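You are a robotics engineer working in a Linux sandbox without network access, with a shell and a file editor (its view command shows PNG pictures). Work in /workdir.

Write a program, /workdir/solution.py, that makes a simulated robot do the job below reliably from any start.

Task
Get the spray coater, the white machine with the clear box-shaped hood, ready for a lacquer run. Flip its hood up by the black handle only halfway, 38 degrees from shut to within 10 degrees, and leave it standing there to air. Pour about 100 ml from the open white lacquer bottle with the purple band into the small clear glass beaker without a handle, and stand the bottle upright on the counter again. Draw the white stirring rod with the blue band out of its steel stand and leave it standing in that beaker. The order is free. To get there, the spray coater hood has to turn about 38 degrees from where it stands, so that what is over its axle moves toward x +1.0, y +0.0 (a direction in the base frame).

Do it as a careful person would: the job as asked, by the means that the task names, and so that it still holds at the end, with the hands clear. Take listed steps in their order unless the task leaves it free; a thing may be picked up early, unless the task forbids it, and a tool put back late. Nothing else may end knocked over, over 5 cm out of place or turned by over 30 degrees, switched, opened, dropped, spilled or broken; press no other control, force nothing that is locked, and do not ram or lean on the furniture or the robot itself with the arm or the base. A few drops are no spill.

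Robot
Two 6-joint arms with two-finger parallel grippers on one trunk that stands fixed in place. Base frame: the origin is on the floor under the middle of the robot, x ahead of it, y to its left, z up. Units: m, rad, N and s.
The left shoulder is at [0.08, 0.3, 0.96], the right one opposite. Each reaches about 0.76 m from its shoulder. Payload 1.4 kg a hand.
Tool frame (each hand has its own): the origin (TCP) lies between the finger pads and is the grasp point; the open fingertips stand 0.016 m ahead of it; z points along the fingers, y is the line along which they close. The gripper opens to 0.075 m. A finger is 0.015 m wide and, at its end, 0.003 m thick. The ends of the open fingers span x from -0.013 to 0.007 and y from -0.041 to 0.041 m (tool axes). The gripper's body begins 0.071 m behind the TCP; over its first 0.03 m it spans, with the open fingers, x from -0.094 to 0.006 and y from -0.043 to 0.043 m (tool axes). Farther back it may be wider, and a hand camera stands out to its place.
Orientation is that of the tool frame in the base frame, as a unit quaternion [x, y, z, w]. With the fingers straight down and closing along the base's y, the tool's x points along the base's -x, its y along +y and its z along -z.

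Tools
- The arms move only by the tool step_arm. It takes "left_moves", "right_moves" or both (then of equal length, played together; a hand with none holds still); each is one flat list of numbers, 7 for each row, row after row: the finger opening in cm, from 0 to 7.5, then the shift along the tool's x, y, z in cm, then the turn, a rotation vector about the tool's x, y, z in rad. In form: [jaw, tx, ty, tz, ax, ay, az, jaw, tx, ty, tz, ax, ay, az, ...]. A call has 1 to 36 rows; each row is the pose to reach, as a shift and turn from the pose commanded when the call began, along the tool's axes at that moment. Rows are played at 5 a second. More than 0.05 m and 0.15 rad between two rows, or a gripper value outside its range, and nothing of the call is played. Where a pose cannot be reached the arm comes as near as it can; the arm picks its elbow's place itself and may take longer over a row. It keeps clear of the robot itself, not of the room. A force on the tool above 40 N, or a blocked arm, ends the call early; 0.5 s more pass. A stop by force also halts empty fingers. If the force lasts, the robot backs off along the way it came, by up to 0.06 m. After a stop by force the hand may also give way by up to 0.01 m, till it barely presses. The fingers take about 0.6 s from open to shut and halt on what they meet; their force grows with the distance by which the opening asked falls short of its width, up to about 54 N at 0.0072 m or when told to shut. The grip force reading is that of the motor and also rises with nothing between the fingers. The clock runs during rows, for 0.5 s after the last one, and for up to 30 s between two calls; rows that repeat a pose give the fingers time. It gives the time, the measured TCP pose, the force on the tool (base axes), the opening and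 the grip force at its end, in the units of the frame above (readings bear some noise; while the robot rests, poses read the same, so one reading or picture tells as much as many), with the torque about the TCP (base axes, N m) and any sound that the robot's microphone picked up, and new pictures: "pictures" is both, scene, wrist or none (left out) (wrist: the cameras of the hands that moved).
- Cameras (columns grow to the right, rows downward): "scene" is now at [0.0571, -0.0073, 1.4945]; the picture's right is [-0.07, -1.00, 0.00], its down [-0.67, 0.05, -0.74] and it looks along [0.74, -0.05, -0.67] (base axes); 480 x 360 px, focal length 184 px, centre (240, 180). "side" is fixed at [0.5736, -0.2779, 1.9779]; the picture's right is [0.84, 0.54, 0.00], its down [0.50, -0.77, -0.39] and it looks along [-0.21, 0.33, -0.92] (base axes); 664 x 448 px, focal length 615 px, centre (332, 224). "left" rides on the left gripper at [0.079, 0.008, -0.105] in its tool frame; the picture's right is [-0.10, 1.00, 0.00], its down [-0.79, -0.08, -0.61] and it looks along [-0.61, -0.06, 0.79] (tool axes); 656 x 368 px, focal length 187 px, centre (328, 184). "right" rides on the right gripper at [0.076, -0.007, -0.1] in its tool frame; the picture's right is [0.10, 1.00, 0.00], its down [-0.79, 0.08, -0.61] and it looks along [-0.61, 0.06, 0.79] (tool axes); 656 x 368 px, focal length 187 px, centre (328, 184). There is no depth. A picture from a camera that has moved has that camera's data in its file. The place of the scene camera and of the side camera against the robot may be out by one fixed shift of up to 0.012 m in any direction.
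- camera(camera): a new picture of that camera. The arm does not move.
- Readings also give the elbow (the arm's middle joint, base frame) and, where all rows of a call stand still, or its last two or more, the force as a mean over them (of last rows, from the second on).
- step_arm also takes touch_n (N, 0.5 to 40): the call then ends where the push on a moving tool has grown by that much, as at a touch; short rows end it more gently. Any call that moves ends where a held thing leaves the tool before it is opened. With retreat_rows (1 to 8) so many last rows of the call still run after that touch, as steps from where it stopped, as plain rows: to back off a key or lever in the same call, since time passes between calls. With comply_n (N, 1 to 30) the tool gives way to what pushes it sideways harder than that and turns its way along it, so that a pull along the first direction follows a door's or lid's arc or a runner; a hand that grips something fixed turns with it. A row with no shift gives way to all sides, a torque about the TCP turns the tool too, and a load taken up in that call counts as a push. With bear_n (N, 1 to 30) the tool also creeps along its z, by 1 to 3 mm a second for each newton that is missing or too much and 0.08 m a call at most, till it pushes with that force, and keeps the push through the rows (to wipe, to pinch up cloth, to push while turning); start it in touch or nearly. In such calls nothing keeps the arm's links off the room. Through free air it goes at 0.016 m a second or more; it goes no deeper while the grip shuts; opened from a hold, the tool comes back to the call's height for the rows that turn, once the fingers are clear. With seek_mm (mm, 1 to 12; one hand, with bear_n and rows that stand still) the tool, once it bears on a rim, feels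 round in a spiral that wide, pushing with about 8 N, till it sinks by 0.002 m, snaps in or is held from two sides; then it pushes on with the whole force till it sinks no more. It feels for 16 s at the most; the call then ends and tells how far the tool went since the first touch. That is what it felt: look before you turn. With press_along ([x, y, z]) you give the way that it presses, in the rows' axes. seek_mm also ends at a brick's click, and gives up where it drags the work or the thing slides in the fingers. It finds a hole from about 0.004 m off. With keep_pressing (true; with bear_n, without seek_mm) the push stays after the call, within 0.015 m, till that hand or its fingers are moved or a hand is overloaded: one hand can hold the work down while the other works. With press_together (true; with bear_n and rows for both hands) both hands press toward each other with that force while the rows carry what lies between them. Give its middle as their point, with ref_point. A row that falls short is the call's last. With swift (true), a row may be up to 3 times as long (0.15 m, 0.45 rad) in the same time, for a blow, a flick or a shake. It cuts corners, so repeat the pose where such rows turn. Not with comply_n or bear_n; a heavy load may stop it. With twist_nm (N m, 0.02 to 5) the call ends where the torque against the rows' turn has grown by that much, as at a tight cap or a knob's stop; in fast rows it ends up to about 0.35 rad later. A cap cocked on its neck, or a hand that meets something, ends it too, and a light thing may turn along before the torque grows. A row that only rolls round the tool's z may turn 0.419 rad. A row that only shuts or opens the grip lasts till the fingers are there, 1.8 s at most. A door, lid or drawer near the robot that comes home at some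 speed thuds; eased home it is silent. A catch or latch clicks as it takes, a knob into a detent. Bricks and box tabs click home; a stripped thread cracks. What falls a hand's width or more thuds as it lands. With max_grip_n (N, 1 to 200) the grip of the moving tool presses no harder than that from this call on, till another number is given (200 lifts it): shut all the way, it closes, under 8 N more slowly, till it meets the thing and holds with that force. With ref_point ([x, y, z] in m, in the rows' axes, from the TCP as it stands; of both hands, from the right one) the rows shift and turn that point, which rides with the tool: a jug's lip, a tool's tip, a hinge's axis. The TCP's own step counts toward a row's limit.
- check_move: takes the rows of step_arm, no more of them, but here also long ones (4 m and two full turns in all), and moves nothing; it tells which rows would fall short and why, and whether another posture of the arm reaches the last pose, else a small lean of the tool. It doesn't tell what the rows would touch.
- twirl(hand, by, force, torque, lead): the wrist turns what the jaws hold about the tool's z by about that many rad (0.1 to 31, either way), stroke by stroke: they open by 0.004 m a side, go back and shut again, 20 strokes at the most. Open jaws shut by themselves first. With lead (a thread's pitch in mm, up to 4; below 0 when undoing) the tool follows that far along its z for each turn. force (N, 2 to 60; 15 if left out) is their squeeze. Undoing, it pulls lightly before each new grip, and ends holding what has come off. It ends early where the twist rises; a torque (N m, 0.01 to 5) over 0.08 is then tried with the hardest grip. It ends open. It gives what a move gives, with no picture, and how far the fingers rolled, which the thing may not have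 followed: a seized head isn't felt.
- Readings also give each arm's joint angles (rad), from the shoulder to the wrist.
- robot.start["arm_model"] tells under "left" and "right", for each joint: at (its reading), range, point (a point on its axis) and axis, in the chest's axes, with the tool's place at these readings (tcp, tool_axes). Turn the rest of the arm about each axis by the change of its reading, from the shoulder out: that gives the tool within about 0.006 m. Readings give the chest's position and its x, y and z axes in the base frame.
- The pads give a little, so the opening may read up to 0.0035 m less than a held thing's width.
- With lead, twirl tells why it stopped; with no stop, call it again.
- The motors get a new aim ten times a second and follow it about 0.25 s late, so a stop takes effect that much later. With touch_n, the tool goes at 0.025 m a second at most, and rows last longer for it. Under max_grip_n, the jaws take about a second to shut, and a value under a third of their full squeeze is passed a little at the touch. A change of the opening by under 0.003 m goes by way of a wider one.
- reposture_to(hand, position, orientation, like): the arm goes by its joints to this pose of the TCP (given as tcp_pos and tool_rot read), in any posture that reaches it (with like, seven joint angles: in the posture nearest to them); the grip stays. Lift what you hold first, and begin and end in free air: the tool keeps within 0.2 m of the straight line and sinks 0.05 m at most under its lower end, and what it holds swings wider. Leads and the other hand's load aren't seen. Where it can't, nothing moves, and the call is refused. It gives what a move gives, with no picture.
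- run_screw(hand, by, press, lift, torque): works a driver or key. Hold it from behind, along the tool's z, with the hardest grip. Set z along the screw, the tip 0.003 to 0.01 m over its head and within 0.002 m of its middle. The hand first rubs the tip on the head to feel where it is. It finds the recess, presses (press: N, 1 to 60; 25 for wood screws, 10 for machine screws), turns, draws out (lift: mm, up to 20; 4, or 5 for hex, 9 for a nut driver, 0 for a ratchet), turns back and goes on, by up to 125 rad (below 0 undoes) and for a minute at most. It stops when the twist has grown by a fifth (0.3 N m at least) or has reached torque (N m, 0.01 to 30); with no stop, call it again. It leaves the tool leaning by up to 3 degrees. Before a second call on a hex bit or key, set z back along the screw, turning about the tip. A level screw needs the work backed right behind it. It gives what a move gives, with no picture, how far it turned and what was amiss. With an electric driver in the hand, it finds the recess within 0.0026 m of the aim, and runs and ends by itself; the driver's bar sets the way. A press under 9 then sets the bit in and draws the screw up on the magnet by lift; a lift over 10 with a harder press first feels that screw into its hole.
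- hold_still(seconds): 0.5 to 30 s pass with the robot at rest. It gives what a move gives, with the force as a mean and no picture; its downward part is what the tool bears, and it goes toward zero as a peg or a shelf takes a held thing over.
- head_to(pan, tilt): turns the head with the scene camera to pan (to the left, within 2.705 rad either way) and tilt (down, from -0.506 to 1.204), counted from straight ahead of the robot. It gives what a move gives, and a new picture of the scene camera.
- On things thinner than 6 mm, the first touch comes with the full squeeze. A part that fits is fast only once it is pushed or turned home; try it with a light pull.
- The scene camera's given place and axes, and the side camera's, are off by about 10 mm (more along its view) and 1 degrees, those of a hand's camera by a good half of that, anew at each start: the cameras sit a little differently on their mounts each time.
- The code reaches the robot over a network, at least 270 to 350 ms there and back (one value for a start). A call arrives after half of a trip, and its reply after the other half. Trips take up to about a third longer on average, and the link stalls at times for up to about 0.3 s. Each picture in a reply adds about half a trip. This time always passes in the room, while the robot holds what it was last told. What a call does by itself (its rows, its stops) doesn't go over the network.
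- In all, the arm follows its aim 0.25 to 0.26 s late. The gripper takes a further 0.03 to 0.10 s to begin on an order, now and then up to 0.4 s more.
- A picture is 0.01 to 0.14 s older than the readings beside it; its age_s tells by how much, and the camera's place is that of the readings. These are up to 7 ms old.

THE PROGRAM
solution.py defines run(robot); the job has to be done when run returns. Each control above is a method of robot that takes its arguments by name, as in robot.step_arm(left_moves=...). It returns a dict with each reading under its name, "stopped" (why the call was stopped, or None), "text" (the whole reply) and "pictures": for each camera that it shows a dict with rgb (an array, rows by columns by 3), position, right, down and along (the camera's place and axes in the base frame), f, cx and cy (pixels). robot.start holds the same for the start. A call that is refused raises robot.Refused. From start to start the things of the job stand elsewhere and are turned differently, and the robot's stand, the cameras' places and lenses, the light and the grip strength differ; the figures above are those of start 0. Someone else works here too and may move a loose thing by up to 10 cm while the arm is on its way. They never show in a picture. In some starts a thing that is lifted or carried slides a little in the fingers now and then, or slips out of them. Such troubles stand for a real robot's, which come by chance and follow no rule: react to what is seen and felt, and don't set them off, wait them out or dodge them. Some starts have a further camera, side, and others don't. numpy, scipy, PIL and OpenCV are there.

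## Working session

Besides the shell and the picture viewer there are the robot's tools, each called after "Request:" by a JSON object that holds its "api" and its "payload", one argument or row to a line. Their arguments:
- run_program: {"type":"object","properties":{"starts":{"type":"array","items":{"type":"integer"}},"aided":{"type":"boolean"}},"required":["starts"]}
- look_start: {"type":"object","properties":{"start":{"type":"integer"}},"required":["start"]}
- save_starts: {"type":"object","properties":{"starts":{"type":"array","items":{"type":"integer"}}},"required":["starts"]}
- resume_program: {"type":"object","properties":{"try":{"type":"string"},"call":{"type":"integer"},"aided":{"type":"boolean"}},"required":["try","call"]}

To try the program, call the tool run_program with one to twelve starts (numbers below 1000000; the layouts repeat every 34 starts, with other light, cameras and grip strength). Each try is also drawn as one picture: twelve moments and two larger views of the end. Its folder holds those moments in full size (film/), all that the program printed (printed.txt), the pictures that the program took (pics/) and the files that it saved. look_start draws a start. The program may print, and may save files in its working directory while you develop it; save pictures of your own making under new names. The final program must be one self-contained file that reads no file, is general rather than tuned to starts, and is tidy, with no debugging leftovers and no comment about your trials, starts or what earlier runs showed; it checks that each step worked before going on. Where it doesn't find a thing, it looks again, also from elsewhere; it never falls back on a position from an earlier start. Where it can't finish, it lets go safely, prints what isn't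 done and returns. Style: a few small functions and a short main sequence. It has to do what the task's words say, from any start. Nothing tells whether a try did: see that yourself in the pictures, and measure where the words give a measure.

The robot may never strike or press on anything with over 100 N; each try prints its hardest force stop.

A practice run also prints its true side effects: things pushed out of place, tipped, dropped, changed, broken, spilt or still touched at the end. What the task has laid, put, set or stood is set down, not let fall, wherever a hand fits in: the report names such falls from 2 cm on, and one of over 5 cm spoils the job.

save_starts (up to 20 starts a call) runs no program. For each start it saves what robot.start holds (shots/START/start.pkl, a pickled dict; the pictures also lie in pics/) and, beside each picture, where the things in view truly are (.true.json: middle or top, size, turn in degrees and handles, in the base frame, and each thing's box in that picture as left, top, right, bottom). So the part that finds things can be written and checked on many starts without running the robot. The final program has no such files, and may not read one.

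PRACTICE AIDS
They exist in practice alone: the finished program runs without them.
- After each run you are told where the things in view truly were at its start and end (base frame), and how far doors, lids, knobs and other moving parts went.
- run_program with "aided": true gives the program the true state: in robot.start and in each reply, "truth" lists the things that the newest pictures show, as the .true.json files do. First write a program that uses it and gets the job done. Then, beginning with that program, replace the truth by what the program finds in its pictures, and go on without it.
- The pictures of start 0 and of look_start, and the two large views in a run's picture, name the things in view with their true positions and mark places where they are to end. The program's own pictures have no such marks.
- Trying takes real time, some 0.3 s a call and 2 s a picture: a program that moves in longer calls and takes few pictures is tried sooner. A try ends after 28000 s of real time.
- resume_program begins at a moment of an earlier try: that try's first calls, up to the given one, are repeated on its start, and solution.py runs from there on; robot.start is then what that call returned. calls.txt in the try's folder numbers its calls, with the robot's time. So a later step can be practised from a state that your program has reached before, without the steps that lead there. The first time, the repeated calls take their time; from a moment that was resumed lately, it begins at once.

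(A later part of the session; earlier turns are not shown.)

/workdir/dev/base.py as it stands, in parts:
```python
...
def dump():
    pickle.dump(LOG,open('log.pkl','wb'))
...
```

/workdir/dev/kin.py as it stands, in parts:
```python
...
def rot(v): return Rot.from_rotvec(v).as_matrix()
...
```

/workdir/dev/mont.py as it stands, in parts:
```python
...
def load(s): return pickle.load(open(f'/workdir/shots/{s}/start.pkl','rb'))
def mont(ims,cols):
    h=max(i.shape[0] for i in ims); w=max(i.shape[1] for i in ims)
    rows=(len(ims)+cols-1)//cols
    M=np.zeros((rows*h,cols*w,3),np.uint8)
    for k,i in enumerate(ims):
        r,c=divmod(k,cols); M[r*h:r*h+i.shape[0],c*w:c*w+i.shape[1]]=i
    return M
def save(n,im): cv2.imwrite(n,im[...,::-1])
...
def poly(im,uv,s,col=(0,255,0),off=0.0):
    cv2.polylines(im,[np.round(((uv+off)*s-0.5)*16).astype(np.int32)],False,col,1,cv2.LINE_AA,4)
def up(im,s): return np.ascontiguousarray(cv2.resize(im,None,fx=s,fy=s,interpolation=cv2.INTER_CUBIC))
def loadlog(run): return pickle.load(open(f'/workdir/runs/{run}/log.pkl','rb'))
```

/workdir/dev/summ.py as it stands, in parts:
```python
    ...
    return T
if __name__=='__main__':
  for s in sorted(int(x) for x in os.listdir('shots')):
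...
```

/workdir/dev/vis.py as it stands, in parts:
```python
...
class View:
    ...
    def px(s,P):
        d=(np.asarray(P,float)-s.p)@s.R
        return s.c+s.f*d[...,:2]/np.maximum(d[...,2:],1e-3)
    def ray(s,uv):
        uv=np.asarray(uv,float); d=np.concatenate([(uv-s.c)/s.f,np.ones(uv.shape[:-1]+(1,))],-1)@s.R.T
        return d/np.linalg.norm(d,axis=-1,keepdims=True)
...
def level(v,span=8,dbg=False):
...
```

View /tmp/a.png

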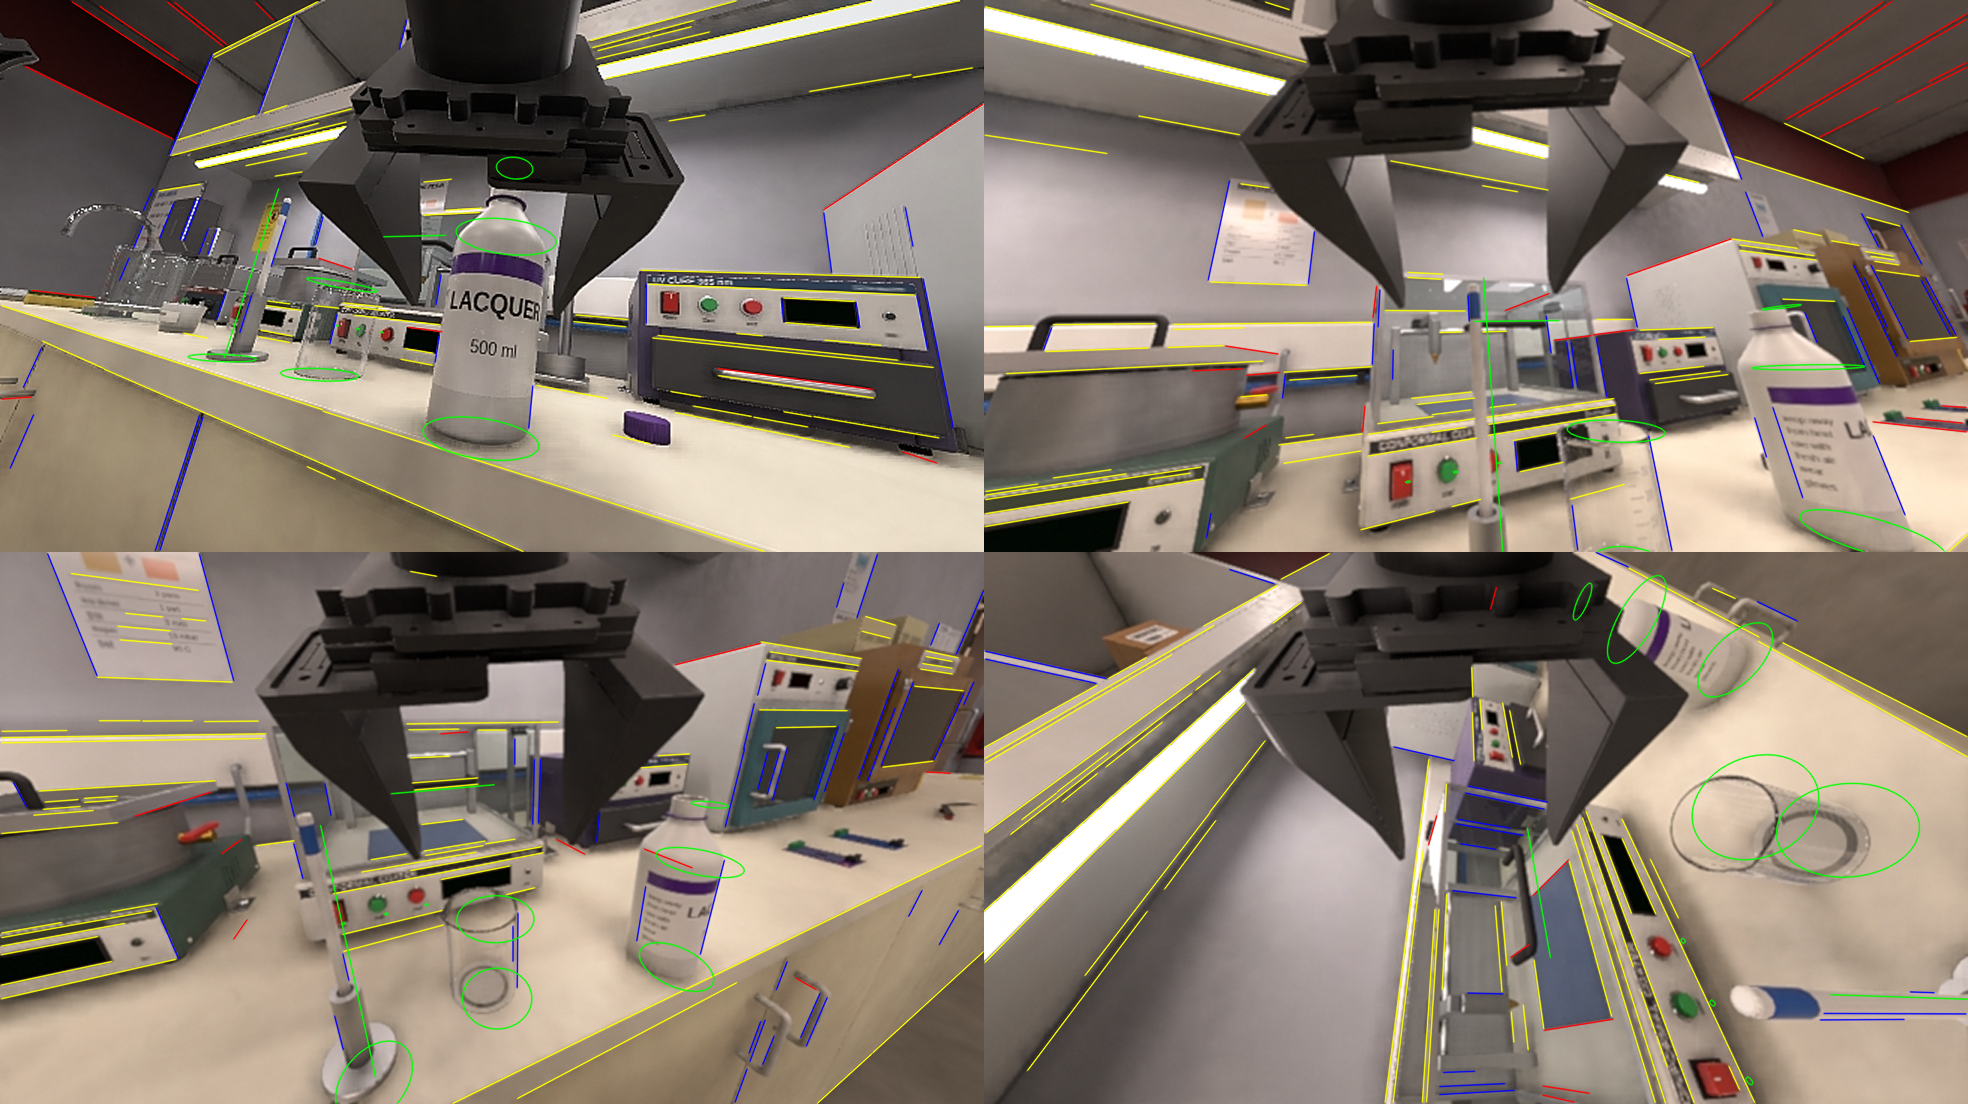

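```bash
cd /workdir/dev; cat > t4.py <<'E'
from mont import *; from vis import *
np.set_printoptions(precision=1,suppress=True,linewidth=150)
L=loadlog('003_start0')
def blob(v,P,fn,rad):
    uv=v.px(P); I=v.rgb.astype(float); F=fn(I[...,0],I[...,1],I[...,2])/(I.sum(-1)+30)
    yy,xx=np.mgrid[:F.shape[0],:F.shape[1]]; m=(xx-uv[0])**2+(yy-uv[1])**2<rad**2
    if not m.any() or F[m].max()<0.1: return None
    k=(F>F[m].max()*0.5)&m
    n,lab,st,cen=cv2.connectedComponentsWithStats(k.astype(np.uint8))
    i=1+np.argmin(np.linalg.norm(cen[1:]-uv,axis=1)); return cen[i]
LM=[((0.601,0.154,0.946),lambda r,g,b:g-r),((0.601,0.104,0.946),lambda r,g,b:r-g),((0.52,-0.26,0.908),lambda r,g,b:b-g),((0.445,0.174,1.093),lambda r,g,b:b-r),((0.603,0.202,0.946),lambda r,g,b:r-g),((0.713,-0.358,1.048),lambda r,g,b:g-r)]
V={}
for tag,r in L[1:]:
    for k,c in r['pictures'].items():
        v=View(c); w=level(v)[0]
        if k!='scene':
            tcp=np.array(r[k+'_tcp_pos']); v.p=tcp+rot(w)@(v.p-tcp)
        A=[];b=[]
        for P,fn in LM:
            d=(np.array(P)-v.p)@v.R
            if d[2]<0.05: continue
            uv=blob(v,P,fn,max(5,0.02*v.f/d[2]))
            if uv is None: continue
            u=v.ray(uv); M=(np.eye(3)-np.outer(u,u))/np.linalg.norm(d); A.append(M); b.append(M@(P-v.p))
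        if len(A)<3: continue
        A=np.vstack(A);b=np.hstack(b); x=np.linalg.lstsq(A,b,rcond=None)[0]
        print(f'{tag:10s}{k:6s}',1000*x,np.linalg.norm((A@x-b).reshape(-1,3),axis=1)*v.f)
        v.p=v.p+x; V[tag,k]=v
pickle.dump(V,open('/tmp/V.pkl','wb'))
E
python3 t4.py
```

```text
park      left   [-9.3  9.8  2.2] [0.3 0.4 0.5 0.1 0.1]
park      right  [-16.7  -6.6   4.5] [0.9 0.9 0.3 2.1 0.9]
head      scene  [  5.9  -0.3 -14. ] [0.5 0.4 0.2 0.7 0.2 0.3]
bot far   scene  [  5.5  -0.2 -14.4] [0.5 0.5 0.2 0.8 0.1 0.3]
bot far   right  [-13.8  -7.8   7.2] [0.4 0.7 0.7 0.9 3.6 0.5]
bot mid   right  [-16.7  -6.6   3.9] [0.9 0.4 0.4 0.1 0.5 0.6]
bot near  right  [-15.4  -5.8   4.7] [1.  0.5 0.3 0.8 0.2 0.6]
bot up    right  [-15.2  -6.7   5.1] [1.1 0.4 0.8 0.2 0.6 0.7]
rod far   scene  [  4.1  -1.5 -15.2] [0.4 0.6 0.1 0.8 0.1 0.4]
rod far   left   [-9.9  2.8  8.5] [0.6 0.8 0.4 0.7 0.2]
rod near  left   [-12.3   1.7  10. ] [0.7 1.3 0.2 1.  0.1]
bk far    left   [-16.4  -5.7   7.3] [0.6 0.8 1.1 0.5 1.1]
bk near   left   [-0.2 -4.8  0.1] [1.5 2.2 4.5 2.9 2.2]
bk roll   scene  [  6.1   0.3 -14. ] [0.4 0.5 0.2 0.6 0.2 0.3]
bk roll   left   [-1.  -2.7  0.5] [2.1 4.5 1.9 2.8]
h roll    left   [-9.4 -2.4  2.5] [1.8 1.8 1.6 0.8 1.8]
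```

```bash
cd /workdir/dev; cat > t5.py <<'E'
from mont import *; from vis import *
np.set_printoptions(precision=4,suppress=True,linewidth=150)
ims=[]
for s in range(0,6):
    d=load(s)
    for h in('left','right'):
        v=View(d['pictures'][h]); p=np.array(d[h+'_tcp_pos']); R=Rot.from_quat(d[h+'_tool_rot']).as_matrix()
        print(s,h,R.T@(v.p-p),(R.T@v.R).T.ravel())
        im=up(v.rgb,3)
        for sg in(1,-1):
            poly(im,v.px(p+np.array([(-0.013,sg*.0375,0),(-0.003,sg*.0375,0.016),(0.007,sg*.0375,0.016),(0.007,sg*.0375,0.0)])@R.T),3,off=.5)
        ims.append((255*(im[140*3:290*3,220*3:440*3]/255.)**0.6).astype(np.uint8))
save('/tmp/a.png',mont(ims,3))
E
python3 t5.py
```

```text
0 left [ 0.0794  0.0073 -0.105 ] [-0.0979  0.9952  0.001  -0.7872 -0.0768 -0.6119 -0.6089 -0.0607  0.7909]
0 right [ 0.0756 -0.0068 -0.1001] [ 0.0959  0.9954  0.0013 -0.7877  0.0767 -0.6112 -0.6085  0.0576  0.7915]
1 left [ 0.0798  0.0081 -0.1048] [-0.0992  0.9951 -0.0001 -0.7868 -0.0785 -0.6122 -0.6092 -0.0607  0.7907]
1 right [ 0.0783 -0.0083 -0.1042] [ 0.0966  0.9953 -0.0003 -0.7881  0.0763 -0.6108 -0.6079  0.0592  0.7918]
2 left [ 0.0787  0.0073 -0.1047] [-0.0977  0.9952  0.0022 -0.7877 -0.076  -0.6113 -0.6083 -0.0615  0.7914]
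2 right [ 0.0797 -0.0075 -0.1045] [ 0.0982  0.9952  0.0012 -0.7875  0.0785 -0.6112 -0.6084  0.0591  0.7914]
3 left [ 0.0794  0.008  -0.1049] [-0.0976  0.9952 -0.0005 -0.7865 -0.0774 -0.6127 -0.6098 -0.0594  0.7903]
3 right [ 0.079  -0.0085 -0.1046] [ 0.097   0.9953 -0.0014 -0.787   0.0758 -0.6123 -0.6093  0.0605  0.7906]
4 left [ 0.0792  0.0084 -0.1048] [-0.0965  0.9953 -0.0012 -0.786  -0.077  -0.6134 -0.6107 -0.0582  0.7897]
4 right [ 0.0799 -0.0086 -0.1042] [ 0.0993  0.9951  0.0009 -0.7859  0.079  -0.6133 -0.6103  0.0601  0.7899]
5 left [ 0.0788  0.0071 -0.1048] [-0.0991  0.9951  0.0011 -0.7872 -0.0777 -0.6118 -0.6087 -0.0615  0.791 ]
5 right [ 0.0791 -0.007  -0.1044] [ 0.098   0.9952  0.0032 -0.7873  0.0795 -0.6114 -0.6088  0.0574  0.7913]
```

View /tmp/a.png

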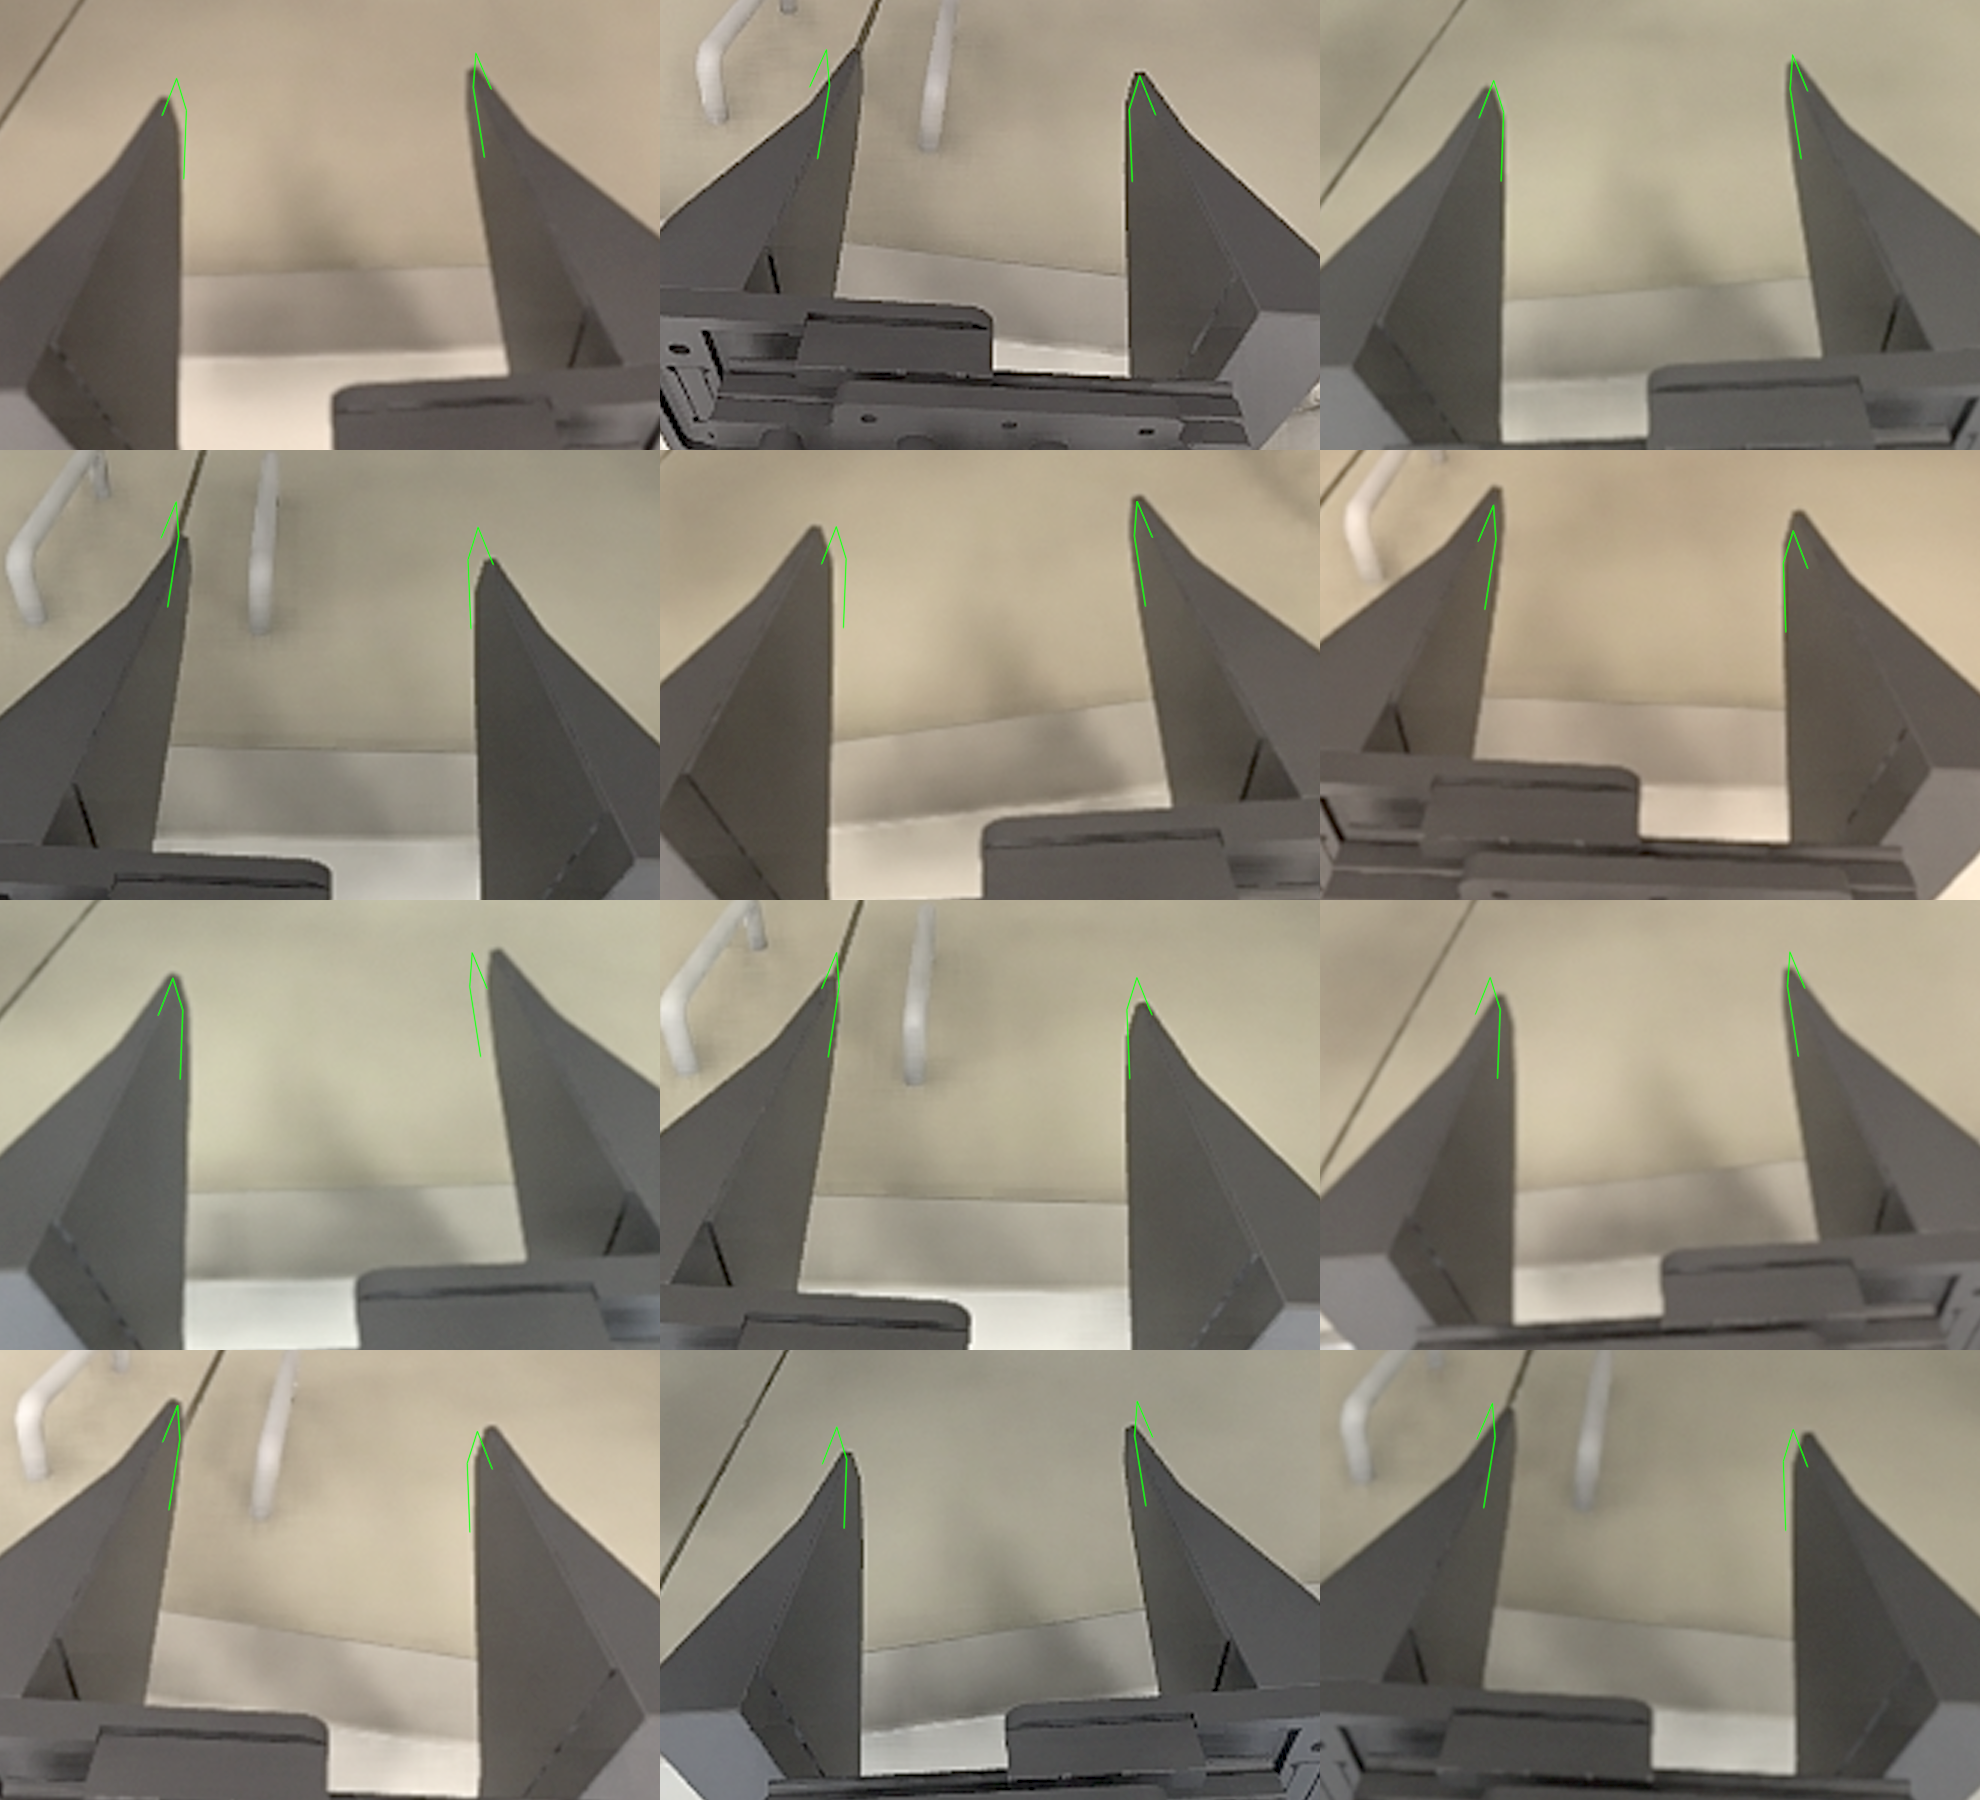

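```bash
cd /workdir/dev; cat > t6.py <<'E'
from mont import *; from vis import *
V=pickle.load(open('/tmp/V.pkl','rb'))
def ortho(v,c,half,z0,z1,res=0.00025,front=0):
    """resample the picture on the vertical plane through c that faces the camera (front>0: on the cylinder)"""
    u=np.r_[(v.p-c)[:2],0]; u/=np.linalg.norm(u); w=np.cross(Z,u)
    a,z=np.meshgrid(np.arange(-half,half,res),np.arange(z1,z0,-res))
    dep=np.sqrt(np.maximum(front**2-a**2,0))
    P=np.array([c[0],c[1],0])+a[...,None]*w+z[...,None]*Z+dep[...,None]*u
    uv=v.px(P).astype(np.float32)
    im=np.ascontiguousarray(cv2.remap(v.rgb,uv[...,0],uv[...,1],cv2.INTER_CUBIC))
    for zz in np.arange(0.9,z1,0.01):
        y=int(round((z1-zz)/res)); cv2.line(im,(0,y),(25,y),(0,255,0),1); cv2.line(im,(im.shape[1]-25,y),(im.shape[1],y),(0,255,0),1); cv2.putText(im,'%d'%round((zz-.9)*1000),(26,y+4),0,.4,(0,255,0),1)
    for aa in np.arange(-0.04,0.041,0.01):
        x=int(round((aa+half)/res)); cv2.line(im,(x,0),(x,15),(0,255,0),1);cv2.line(im,(x,im.shape[0]-15),(x,im.shape[0]),(0,255,0),1)
    return im
if __name__=='__main__':
    b=np.array((0.433,-0.146,0)); r=np.array((0.445,0.174,0)); k=np.array((0.476,0.057,0))
    save('/tmp/a.png',mont([ortho(V['bot mid','right'],b,.05,.88,1.12),ortho(V['bot near','right'],b,.05,.88,1.12,front=.036),ortho(V['bot up','right'],b,.05,.88,1.12),ortho(V['rod far','left'],r,.05,.88,1.12),ortho(V['bot near','right'],k,.05,.88,1.12)],5))
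E
python3 t6.py
```

```text
(no output)
```

View /tmp/a.png

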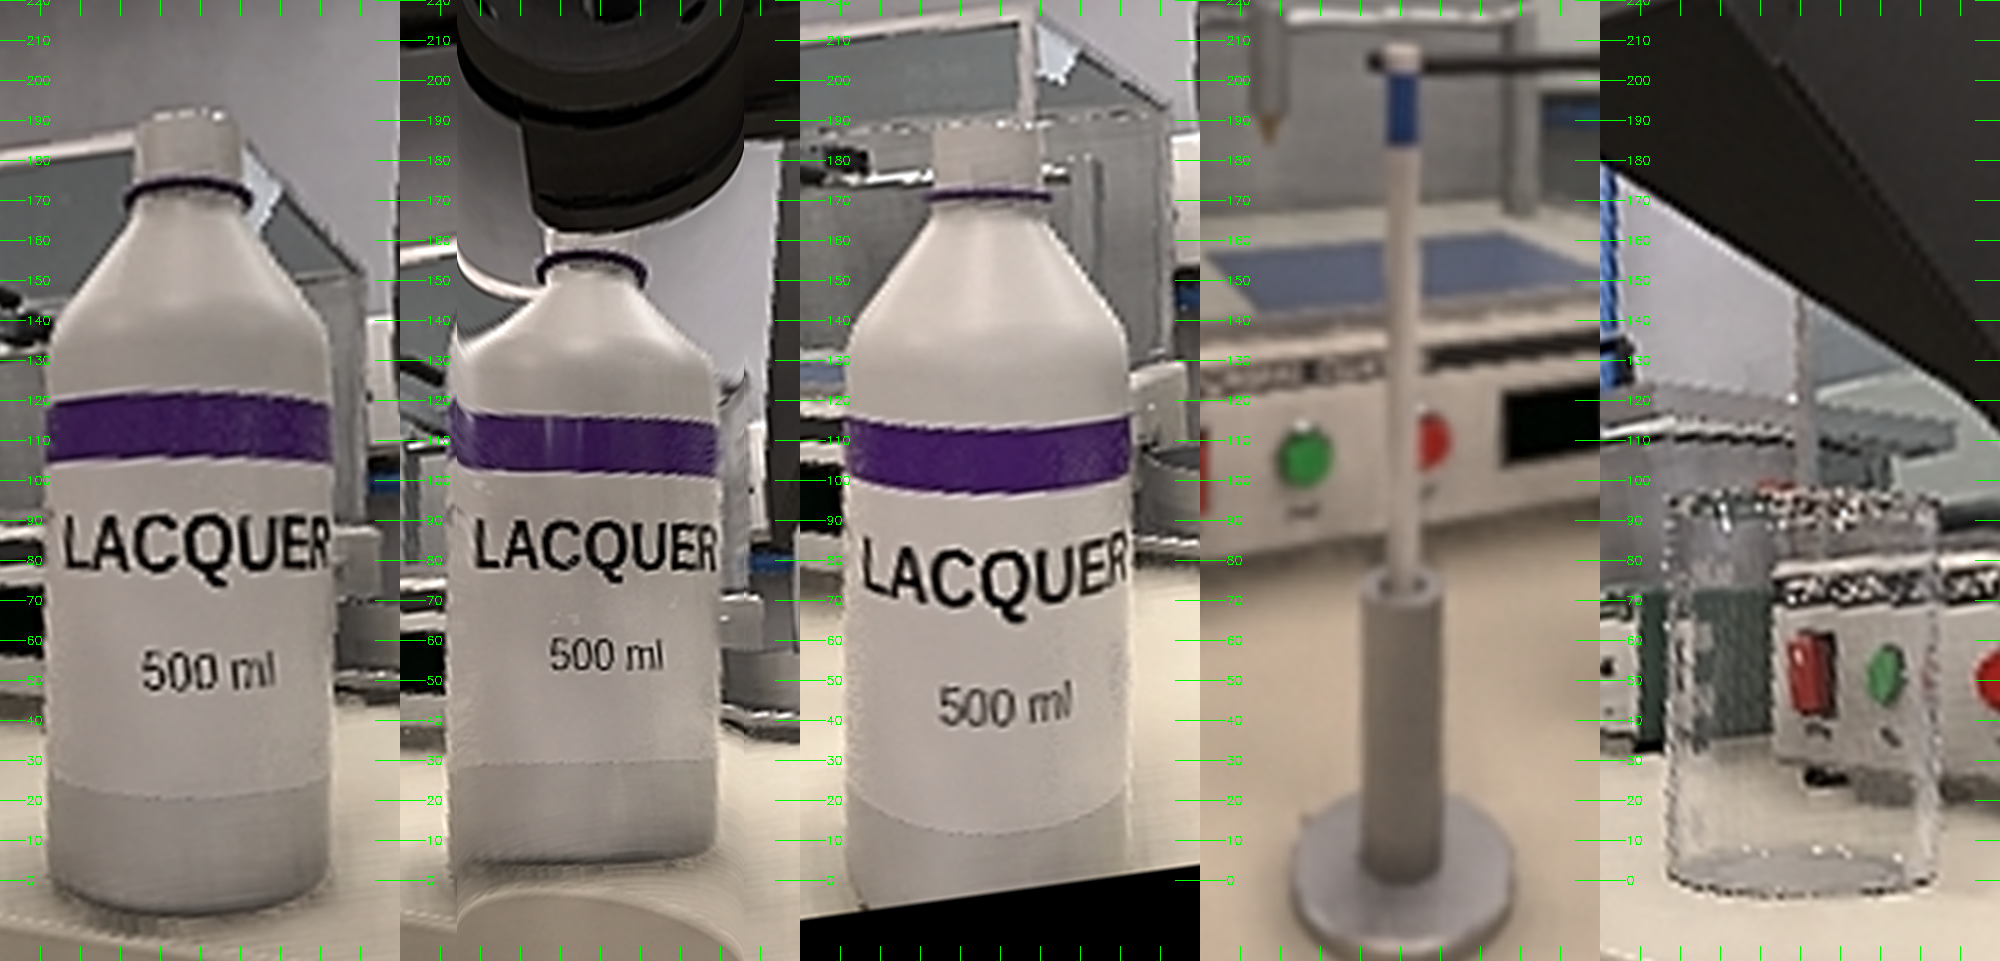

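```bash
cd /workdir/dev; cat >> vis.py <<'E'
def unit(a): return a/np.maximum(np.linalg.norm(a,axis=-1,keepdims=True),1e-9)
def sample(img,uv):
    m=uv.reshape(-1,uv.shape[-2],2).astype(np.float32)
    return np.concatenate([cv2.remap(img,m[i:i+30000],None,cv2.INTER_LINEAR,borderMode=cv2.BORDER_REPLICATE) for i in range(0,len(m),30000)]).reshape(uv.shape[:-1])
def step(v,img,P,gap=1.2):
    uv=v.px(P); n=gap*unit(np.gradient(uv,axis=-2))[...,::-1]*(1,-1)
    return sample(img,uv+n)-sample(img,uv-n)
def ridge(v,img,P,gap=1.5):
    uv=v.px(P); n=gap*unit(np.gradient(uv,axis=-2))[...,::-1]*(1,-1)
    return np.minimum(sample(img,uv+n),sample(img,uv-n))-sample(img,uv)
def line(*pts,n=8):
    return np.concatenate([np.linspace(a,b,n+2,axis=-2)[...,1:-1,:] for a,b in zip(pts,pts[1:])],-2)
def grid(spans,steps):
    ax=[np.arange(-round(s/d),round(s/d)+1)*d for s,d in zip(spans,steps)]
    return np.stack(np.meshgrid(*ax,indexing='ij'),-1).reshape(-1,len(ax))
def search(score,guess,spans,steps,keep=3):
    steps=np.array(steps,float); c=np.array(guess)+grid(spans,steps)
    s=np.concatenate([score(c[i:i+4000]) for i in range(0,len(c),4000)])
    out=[]
    near=grid(2*steps*(np.array(spans)>0),steps)
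    for k in range(keep):
        x=c[s.argmax()]; s[(np.abs(c-x)<=3.01*steps).all(1)]=-9
        for f in (0.5,0.5,0.25,0.25,0.12,0.12,0.06):
            cc=x+f*near; ss=score(cc); x=cc[ss.argmax()]
        out.append((ss.max(),x))
    return max(out,key=lambda o:o[0])
def gray(v):
    g=v.rgb.astype(np.float32).mean(-1); return g/np.percentile(g,90)
E
cat > t7.py <<'E'
from mont import *; from vis import *; import os
np.set_printoptions(precision=4,suppress=True,linewidth=150)
from scipy.optimize import minimize
S=sorted(int(x) for x in os.listdir('../shots'))
Vs=[]
for s in S:
    d=load(s)
    for h in('left','right'):
        v=View(d['pictures'][h]); p=np.array(d[h+'_tcp_pos']); R=Rot.from_quat(d[h+'_tool_rot']).as_matrix()
        sg=1 if h=='left' else -1
        v.p=R.T@(v.p-p); v.R=R.T@v.R; v.g=gray(v); v.h=h; Vs.append(v)
for h in('left','right'):
    print(np.median([v.p for v in Vs if v.h==h],0),np.std([v.p for v in Vs if v.h==h],0), Rot.from_matrix([v.R for v in Vs if v.h==h]).mean().as_matrix().T)
    m=np.median([v.p for v in Vs if v.h==h],0); Rm=Rot.from_matrix([v.R for v in Vs if v.h==h]).mean().as_matrix()
    for v in Vs:
        if v.h==h: v.p=m; v.R=Rm
v=Vs[2]
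def onplane(uv,n,d):
    u=v.ray(np.array(uv)); return v.p+u*(d-v.p@n)/(u@n)
pix=lambda x,y:(220+(x-1320)/3-.5,140+y/3-.5)
inner=[onplane(pix(1820,350),Y,.0375),onplane(pix(1787,90),Y,.0375),onplane(pix(1790,60),Y,.0375)]
n=unit(np.array([1,0,-0.35])); d=n@np.array([0.004,0,0.012])
outer=[onplane(pix(1798,60),n,d),onplane(pix(1847,122),n,d),onplane(pix(1975,232),n,d)]
M=np.array(inner+outer); print(M)
def score(v,M,off):
    s=0
    for sg in(1,-1):
        Q=M*(1,sg,1)
        for a,b,k in((0,1,14),(1,2,3),(2,3,2),(3,4,7),(4,5,10)):
            s=s+sg*np.tanh(step(v,v.g,line(Q[a],Q[b],n=k)-off[:,None])/0.5).sum(-1)
    return s/72
for it in range(4):
    res=[search(lambda o:score(v,M,o),np.zeros(3),[.012]*3,[.002]*3,1) for v in Vs]
    off=np.array([r[1] for r in res]); print('score',np.min([r[0] for r in res]),np.mean([r[0] for r in res]),'off',off[0::2].mean(0),off[1::2].mean(0),off.std(0),np.abs(off).max(0))
    M=M-off.mean(0)*(1,0,1)*(it<3); off2=off-off.mean(0)*(1,0,1)
    if it==3: break
    def mk(x):
        Q=M.copy(); Q[:3,0]+=x[:3]; Q[3:,1]+=x[3:6]; Q[2:4,2]+=x[6]; Q[4,2]+=x[7];Q[1,2]+=x[8]; return Q
    r=minimize(lambda x:-np.mean([score(v,mk(x*1e-3),o[None])[0] for v,o in zip(Vs[::3],off2[::3])]),np.zeros(9),method='Powell',options=dict(xtol=.03,ftol=1e-3,maxiter=2),bounds=[(-1.5,1.5)]*9)
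    M=mk(r.x*1e-3); print(r.x,repr(M))
ims=[]
for v,o in list(zip(Vs,off))[:12]:
    im=up(v.rgb,3)
    for sg in(1,-1): poly(im,v.px(M*(1,sg,1)-o),3,off=.5)
    ims.append(im[140*3:290*3,220*3:440*3])
save('/tmp/a.png',mont(ims,3))
E
time python3 t7.py
```

```text
[ 0.079   0.0079 -0.1049] [0.0005 0.0006 0.0002] [[-0.0979  0.9952 -0.0003]
 [-0.787  -0.0776 -0.612 ]
 [-0.6091 -0.0596  0.7908]]
[ 0.0792 -0.0077 -0.1042] [0.001  0.0007 0.0009] [[ 0.0978  0.9952  0.0002]
 [-0.7871  0.0774 -0.612 ]
 [-0.6091  0.0597  0.7909]]
[[-0.047   0.0375 -0.0311]
 [-0.0063  0.0375  0.0192]
 [ 0.0034  0.0375  0.0182]
 [ 0.0051  0.0387  0.0152]
 [-0.0012  0.0462 -0.0029]
 [-0.0105  0.0648 -0.0293]]
score 0.2998583 0.5692439 off [-0.0021 -0.0009  0.0005] [-0.0017 -0.0008  0.0013] [0.0044 0.0039 0.0053] [0.012  0.0102 0.0151]
[ 1.3124 -1.4856 -1.0957 -0.372   0.2592  1.3328 -1.4605 -0.7674  0.385 ] array([[-0.0437,  0.0375, -0.032 ],
       [-0.0059,  0.0375,  0.0187],
       [ 0.0042,  0.0375,  0.0159],
       [ 0.007 ,  0.0383,  0.0128],
       [ 0.0007,  0.0465, -0.0046],
       [-0.0085,  0.0661, -0.0302]])
score 0.34932795 0.6440598 off [-0.0004 -0.0007 -0.    ] [ 0.0002 -0.0009  0.0002] [0.0046 0.0039 0.0053] [0.0127 0.0104 0.014 ]
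[ 0.4119 -1.0777  0.1022 -0.0591  0.0104  0.3541 -0.4171 -0.2041 -0.1733] array([[-0.0432,  0.0375, -0.0322],
       [-0.0068,  0.0375,  0.0184],
       [ 0.0045,  0.0375,  0.0153],
       [ 0.0072,  0.0383,  0.0123],
       [ 0.0008,  0.0465, -0.0049],
       [-0.0084,  0.0665, -0.0303]])
score 0.35753167 0.65008193 off [-0.0003 -0.0006 -0.0001] [ 0.0002 -0.001   0.0001] [0.0047 0.0039 0.0053] [0.0126 0.0104 0.014 ]
[ 0.0035 -0.3657  0.0555  0.0008 -0.0527  0.0909 -0.1594 -0.1825  0.1057] array([[-0.0431,  0.0375, -0.0322],
       [-0.0072,  0.0375,  0.0185],
       [ 0.0046,  0.0375,  0.0152],
       [ 0.0072,  0.0383,  0.0121],
       [ 0.0009,  0.0465, -0.0051],
       [-0.0084,  0.0666, -0.0303]])
score 0.35790807 0.6512159 off [-0.0004 -0.0006 -0.0001] [ 0.0002 -0.001   0.0002] [0.0046 0.0039 0.0054] [0.0127 0.0104 0.014 ]
real	0m23.834s
user	0m23.133s
sys	0m0.481s
```

View /tmp/a.png

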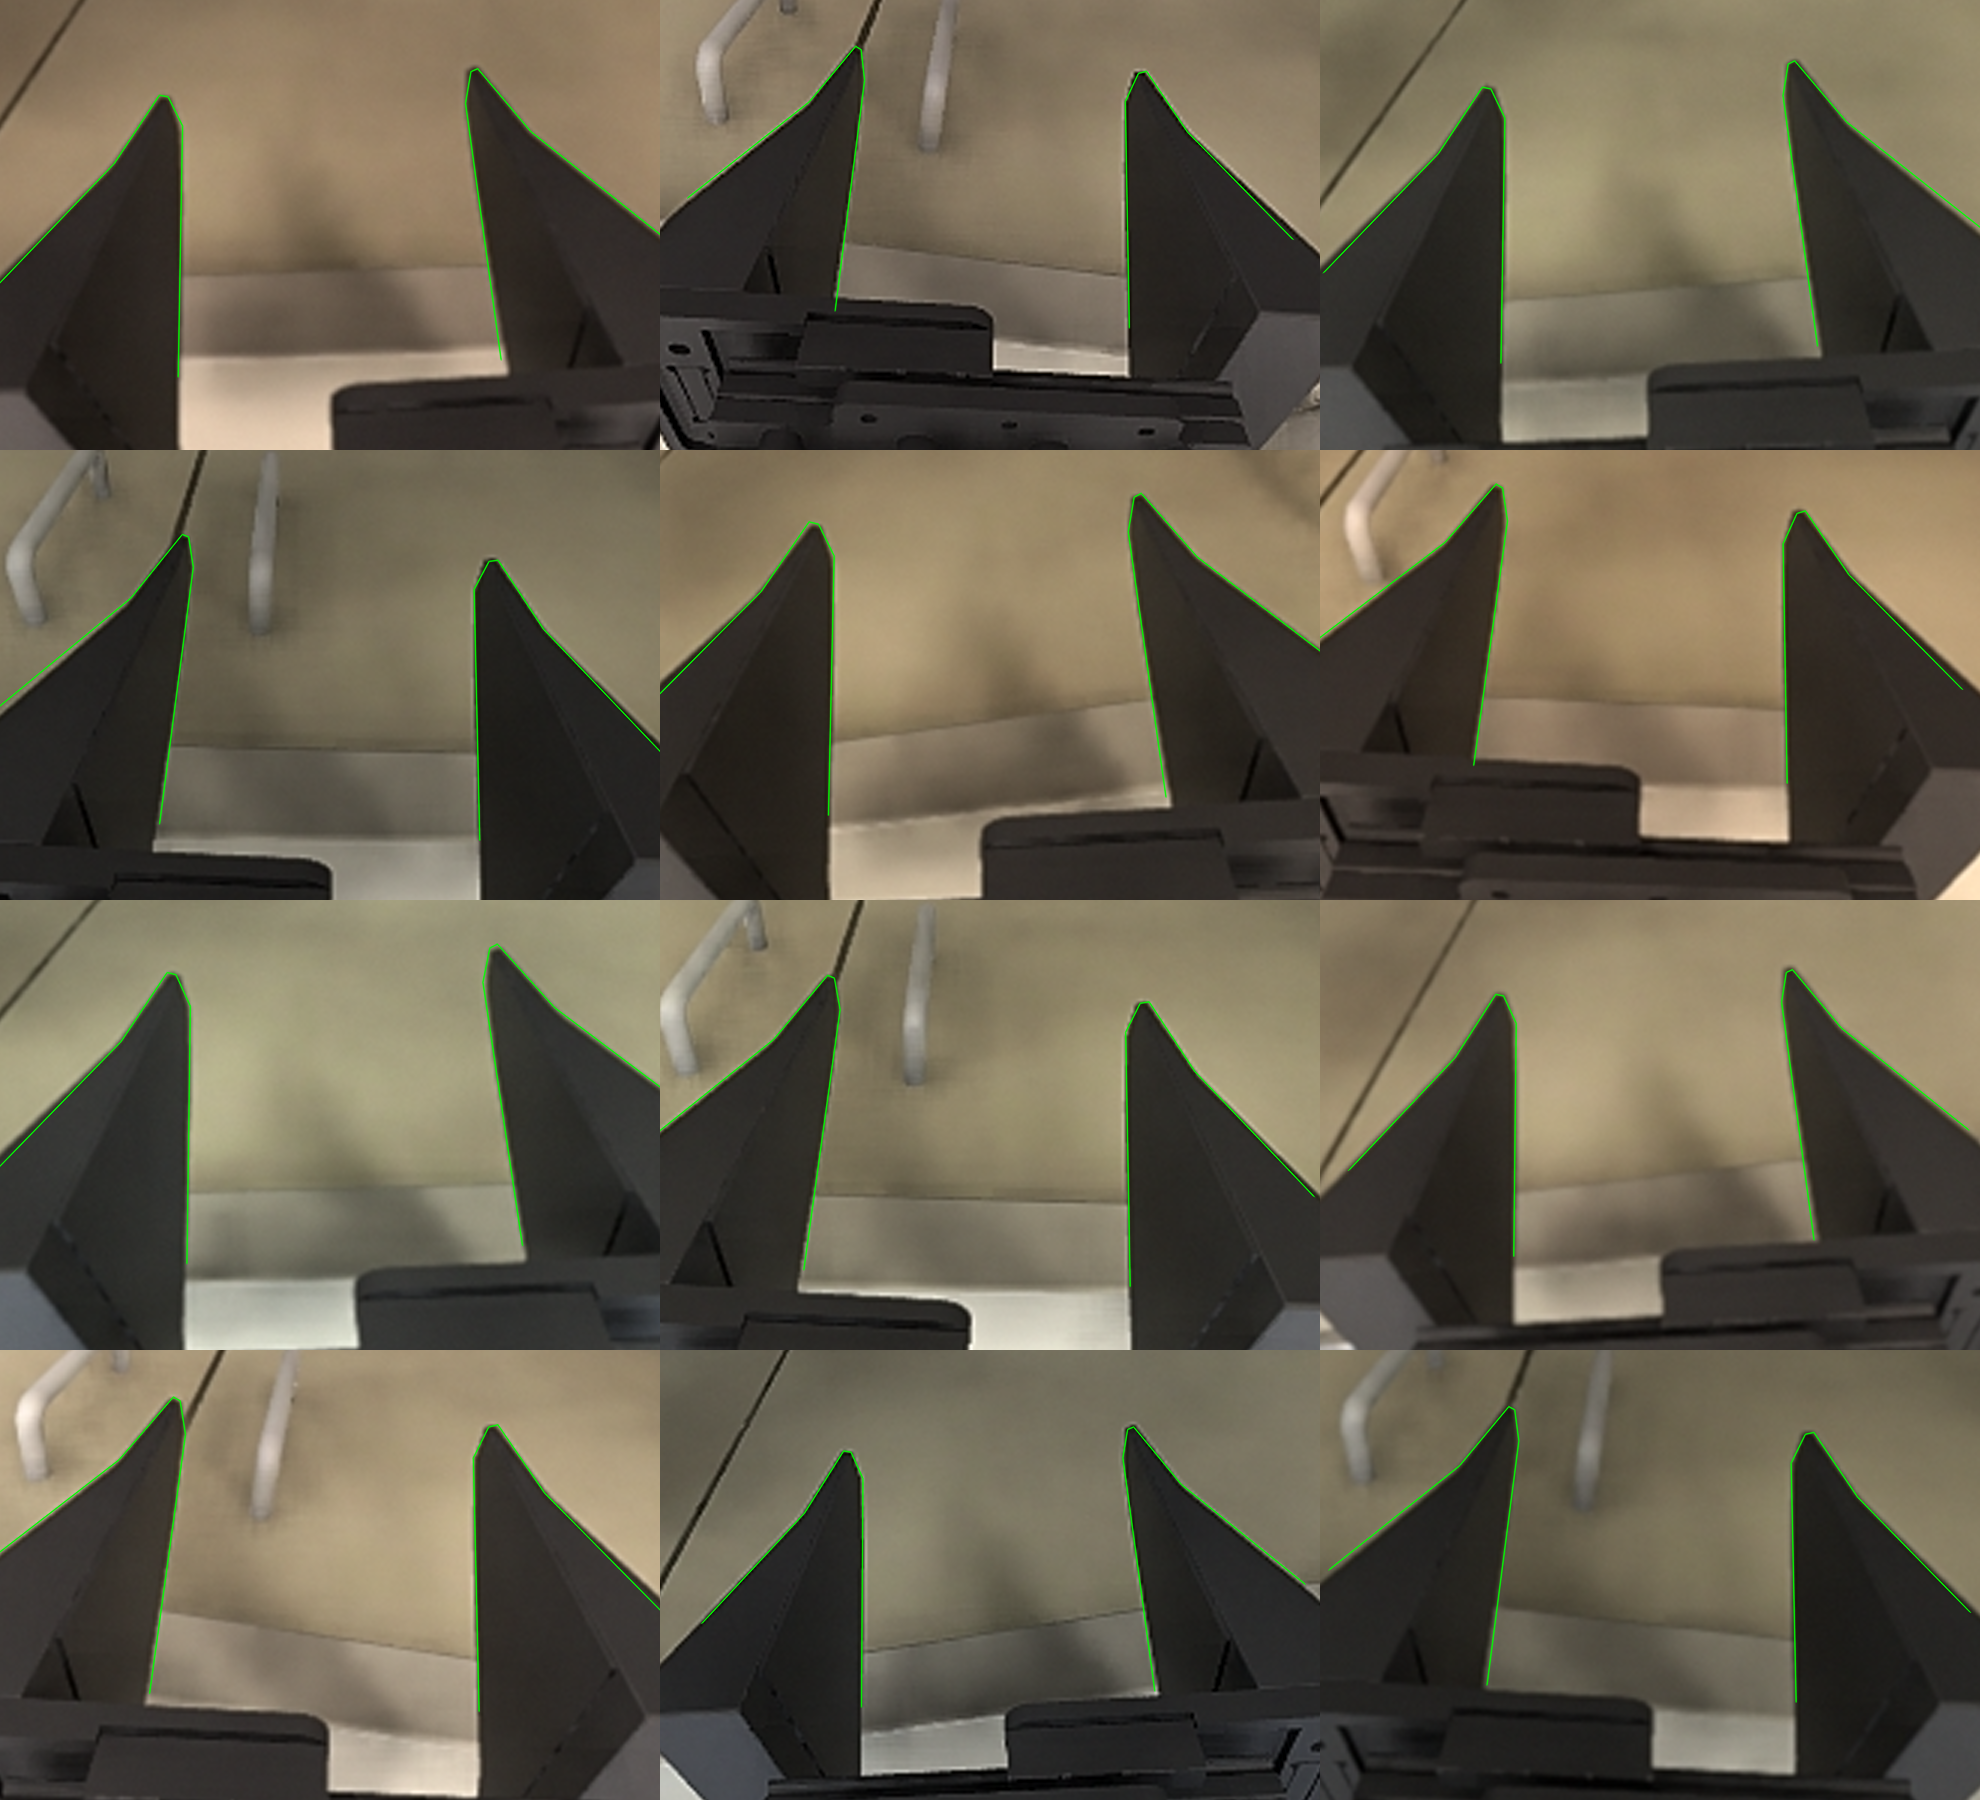

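```bash
cd /workdir/dev; cat > t8.py <<'E'
from mont import *; from vis import *; import os
np.set_printoptions(precision=3,suppress=True,linewidth=150)
from scipy.optimize import least_squares
def calib(views):
    D=[]
    for v in views:
        w,h,fr,seg,k,W=level(v); ok=W>0.1; D.append((v,seg[ok],k[ok],np.linalg.norm(seg[ok,0]-seg[ok,1],axis=1)))
    def res(x):
        out=[]
        for i,(v,seg,k,ln) in enumerate(D):
            q=(seg-v.c-x[2:4])/(v.f*(1+x[0])); q=q*(1+x[1]*(q**2).sum(-1,keepdims=True))
            d=np.concatenate([q,np.ones(q.shape[:2]+(1,))],-1)@(rot(x[4+3*i:7+3*i])@v.R).T
            n=unit(np.cross(d[:,0],d[:,1])); out.append(n[np.arange(len(n)),k]*np.sqrt(ln))
        return np.concatenate(out)
    r=least_squares(res,np.zeros(4+3*len(D)),loss='cauchy',f_scale=0.03); return r.x[:4]
L=loadlog('003_start0')
for k in('left','right','scene'):
    print(k,calib([View(r['pictures'][k]) for t,r in L if k in r['pictures']]))
for s in range(8):
    print(s,[calib([View(load(s)['pictures'][k])]) for k in('left','right','scene')])
E
time python3 t8.py
```

```text
left [-0.     0.     0.452 -0.142]
right [-0.003  0.    -0.773 -0.262]
scene [ 0.004 -0.001  0.096  0.657]
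0 [array([-0.042,  0.   ,  2.314, 87.939]), array([-0.001,  0.   , -1.239,  0.214]), array([ 0.   ,  0.001,  0.008, -5.987])]
1 [array([ 0.021,  0.   , -1.005,  8.145]), array([ 0.006, -0.001, -1.433,  7.68 ]), array([-0.004,  0.002, -0.236,  8.381])]
2 [array([ 0.029, -0.001,  0.485, 19.944]), array([ -0.017,   0.001,   0.164, -11.703]), array([ 0.   , -0.001, -0.452, -1.015])]
3 [array([ -0.716,  -0.   ,   6.253, 256.876]), array([-0.007, -0.001,  0.295, -8.725]), array([ 0.045, -0.002, -1.164, 46.168])]
4 [array([ 0.013, -0.002, -0.417,  4.262]), array([ 0.011, -0.   , -2.146, 11.152]), array([ -0.026,  -0.002,  -0.492, -15.818])]
5 [array([ 0.012, -0.002,  1.546,  9.404]), array([ -0.017,  -0.   ,  -0.857, -10.232]), array([ 0.003, -0.001, -0.535,  3.406])]
6 [array([-0.002, -0.003,  0.6  , -0.43 ]), array([ -0.107,   0.002,   0.394, -40.311]), array([ 0.002, -0.001, -0.258,  4.417])]
7 [array([0.005, 0.001, 0.261, 7.029]), array([ -0.155,  -0.   ,   2.433, -53.76 ]), array([ 0.004,  0.002,  0.675, 17.836])]
real	0m6.169s
user	0m10.521s
sys	0m0.300s
```

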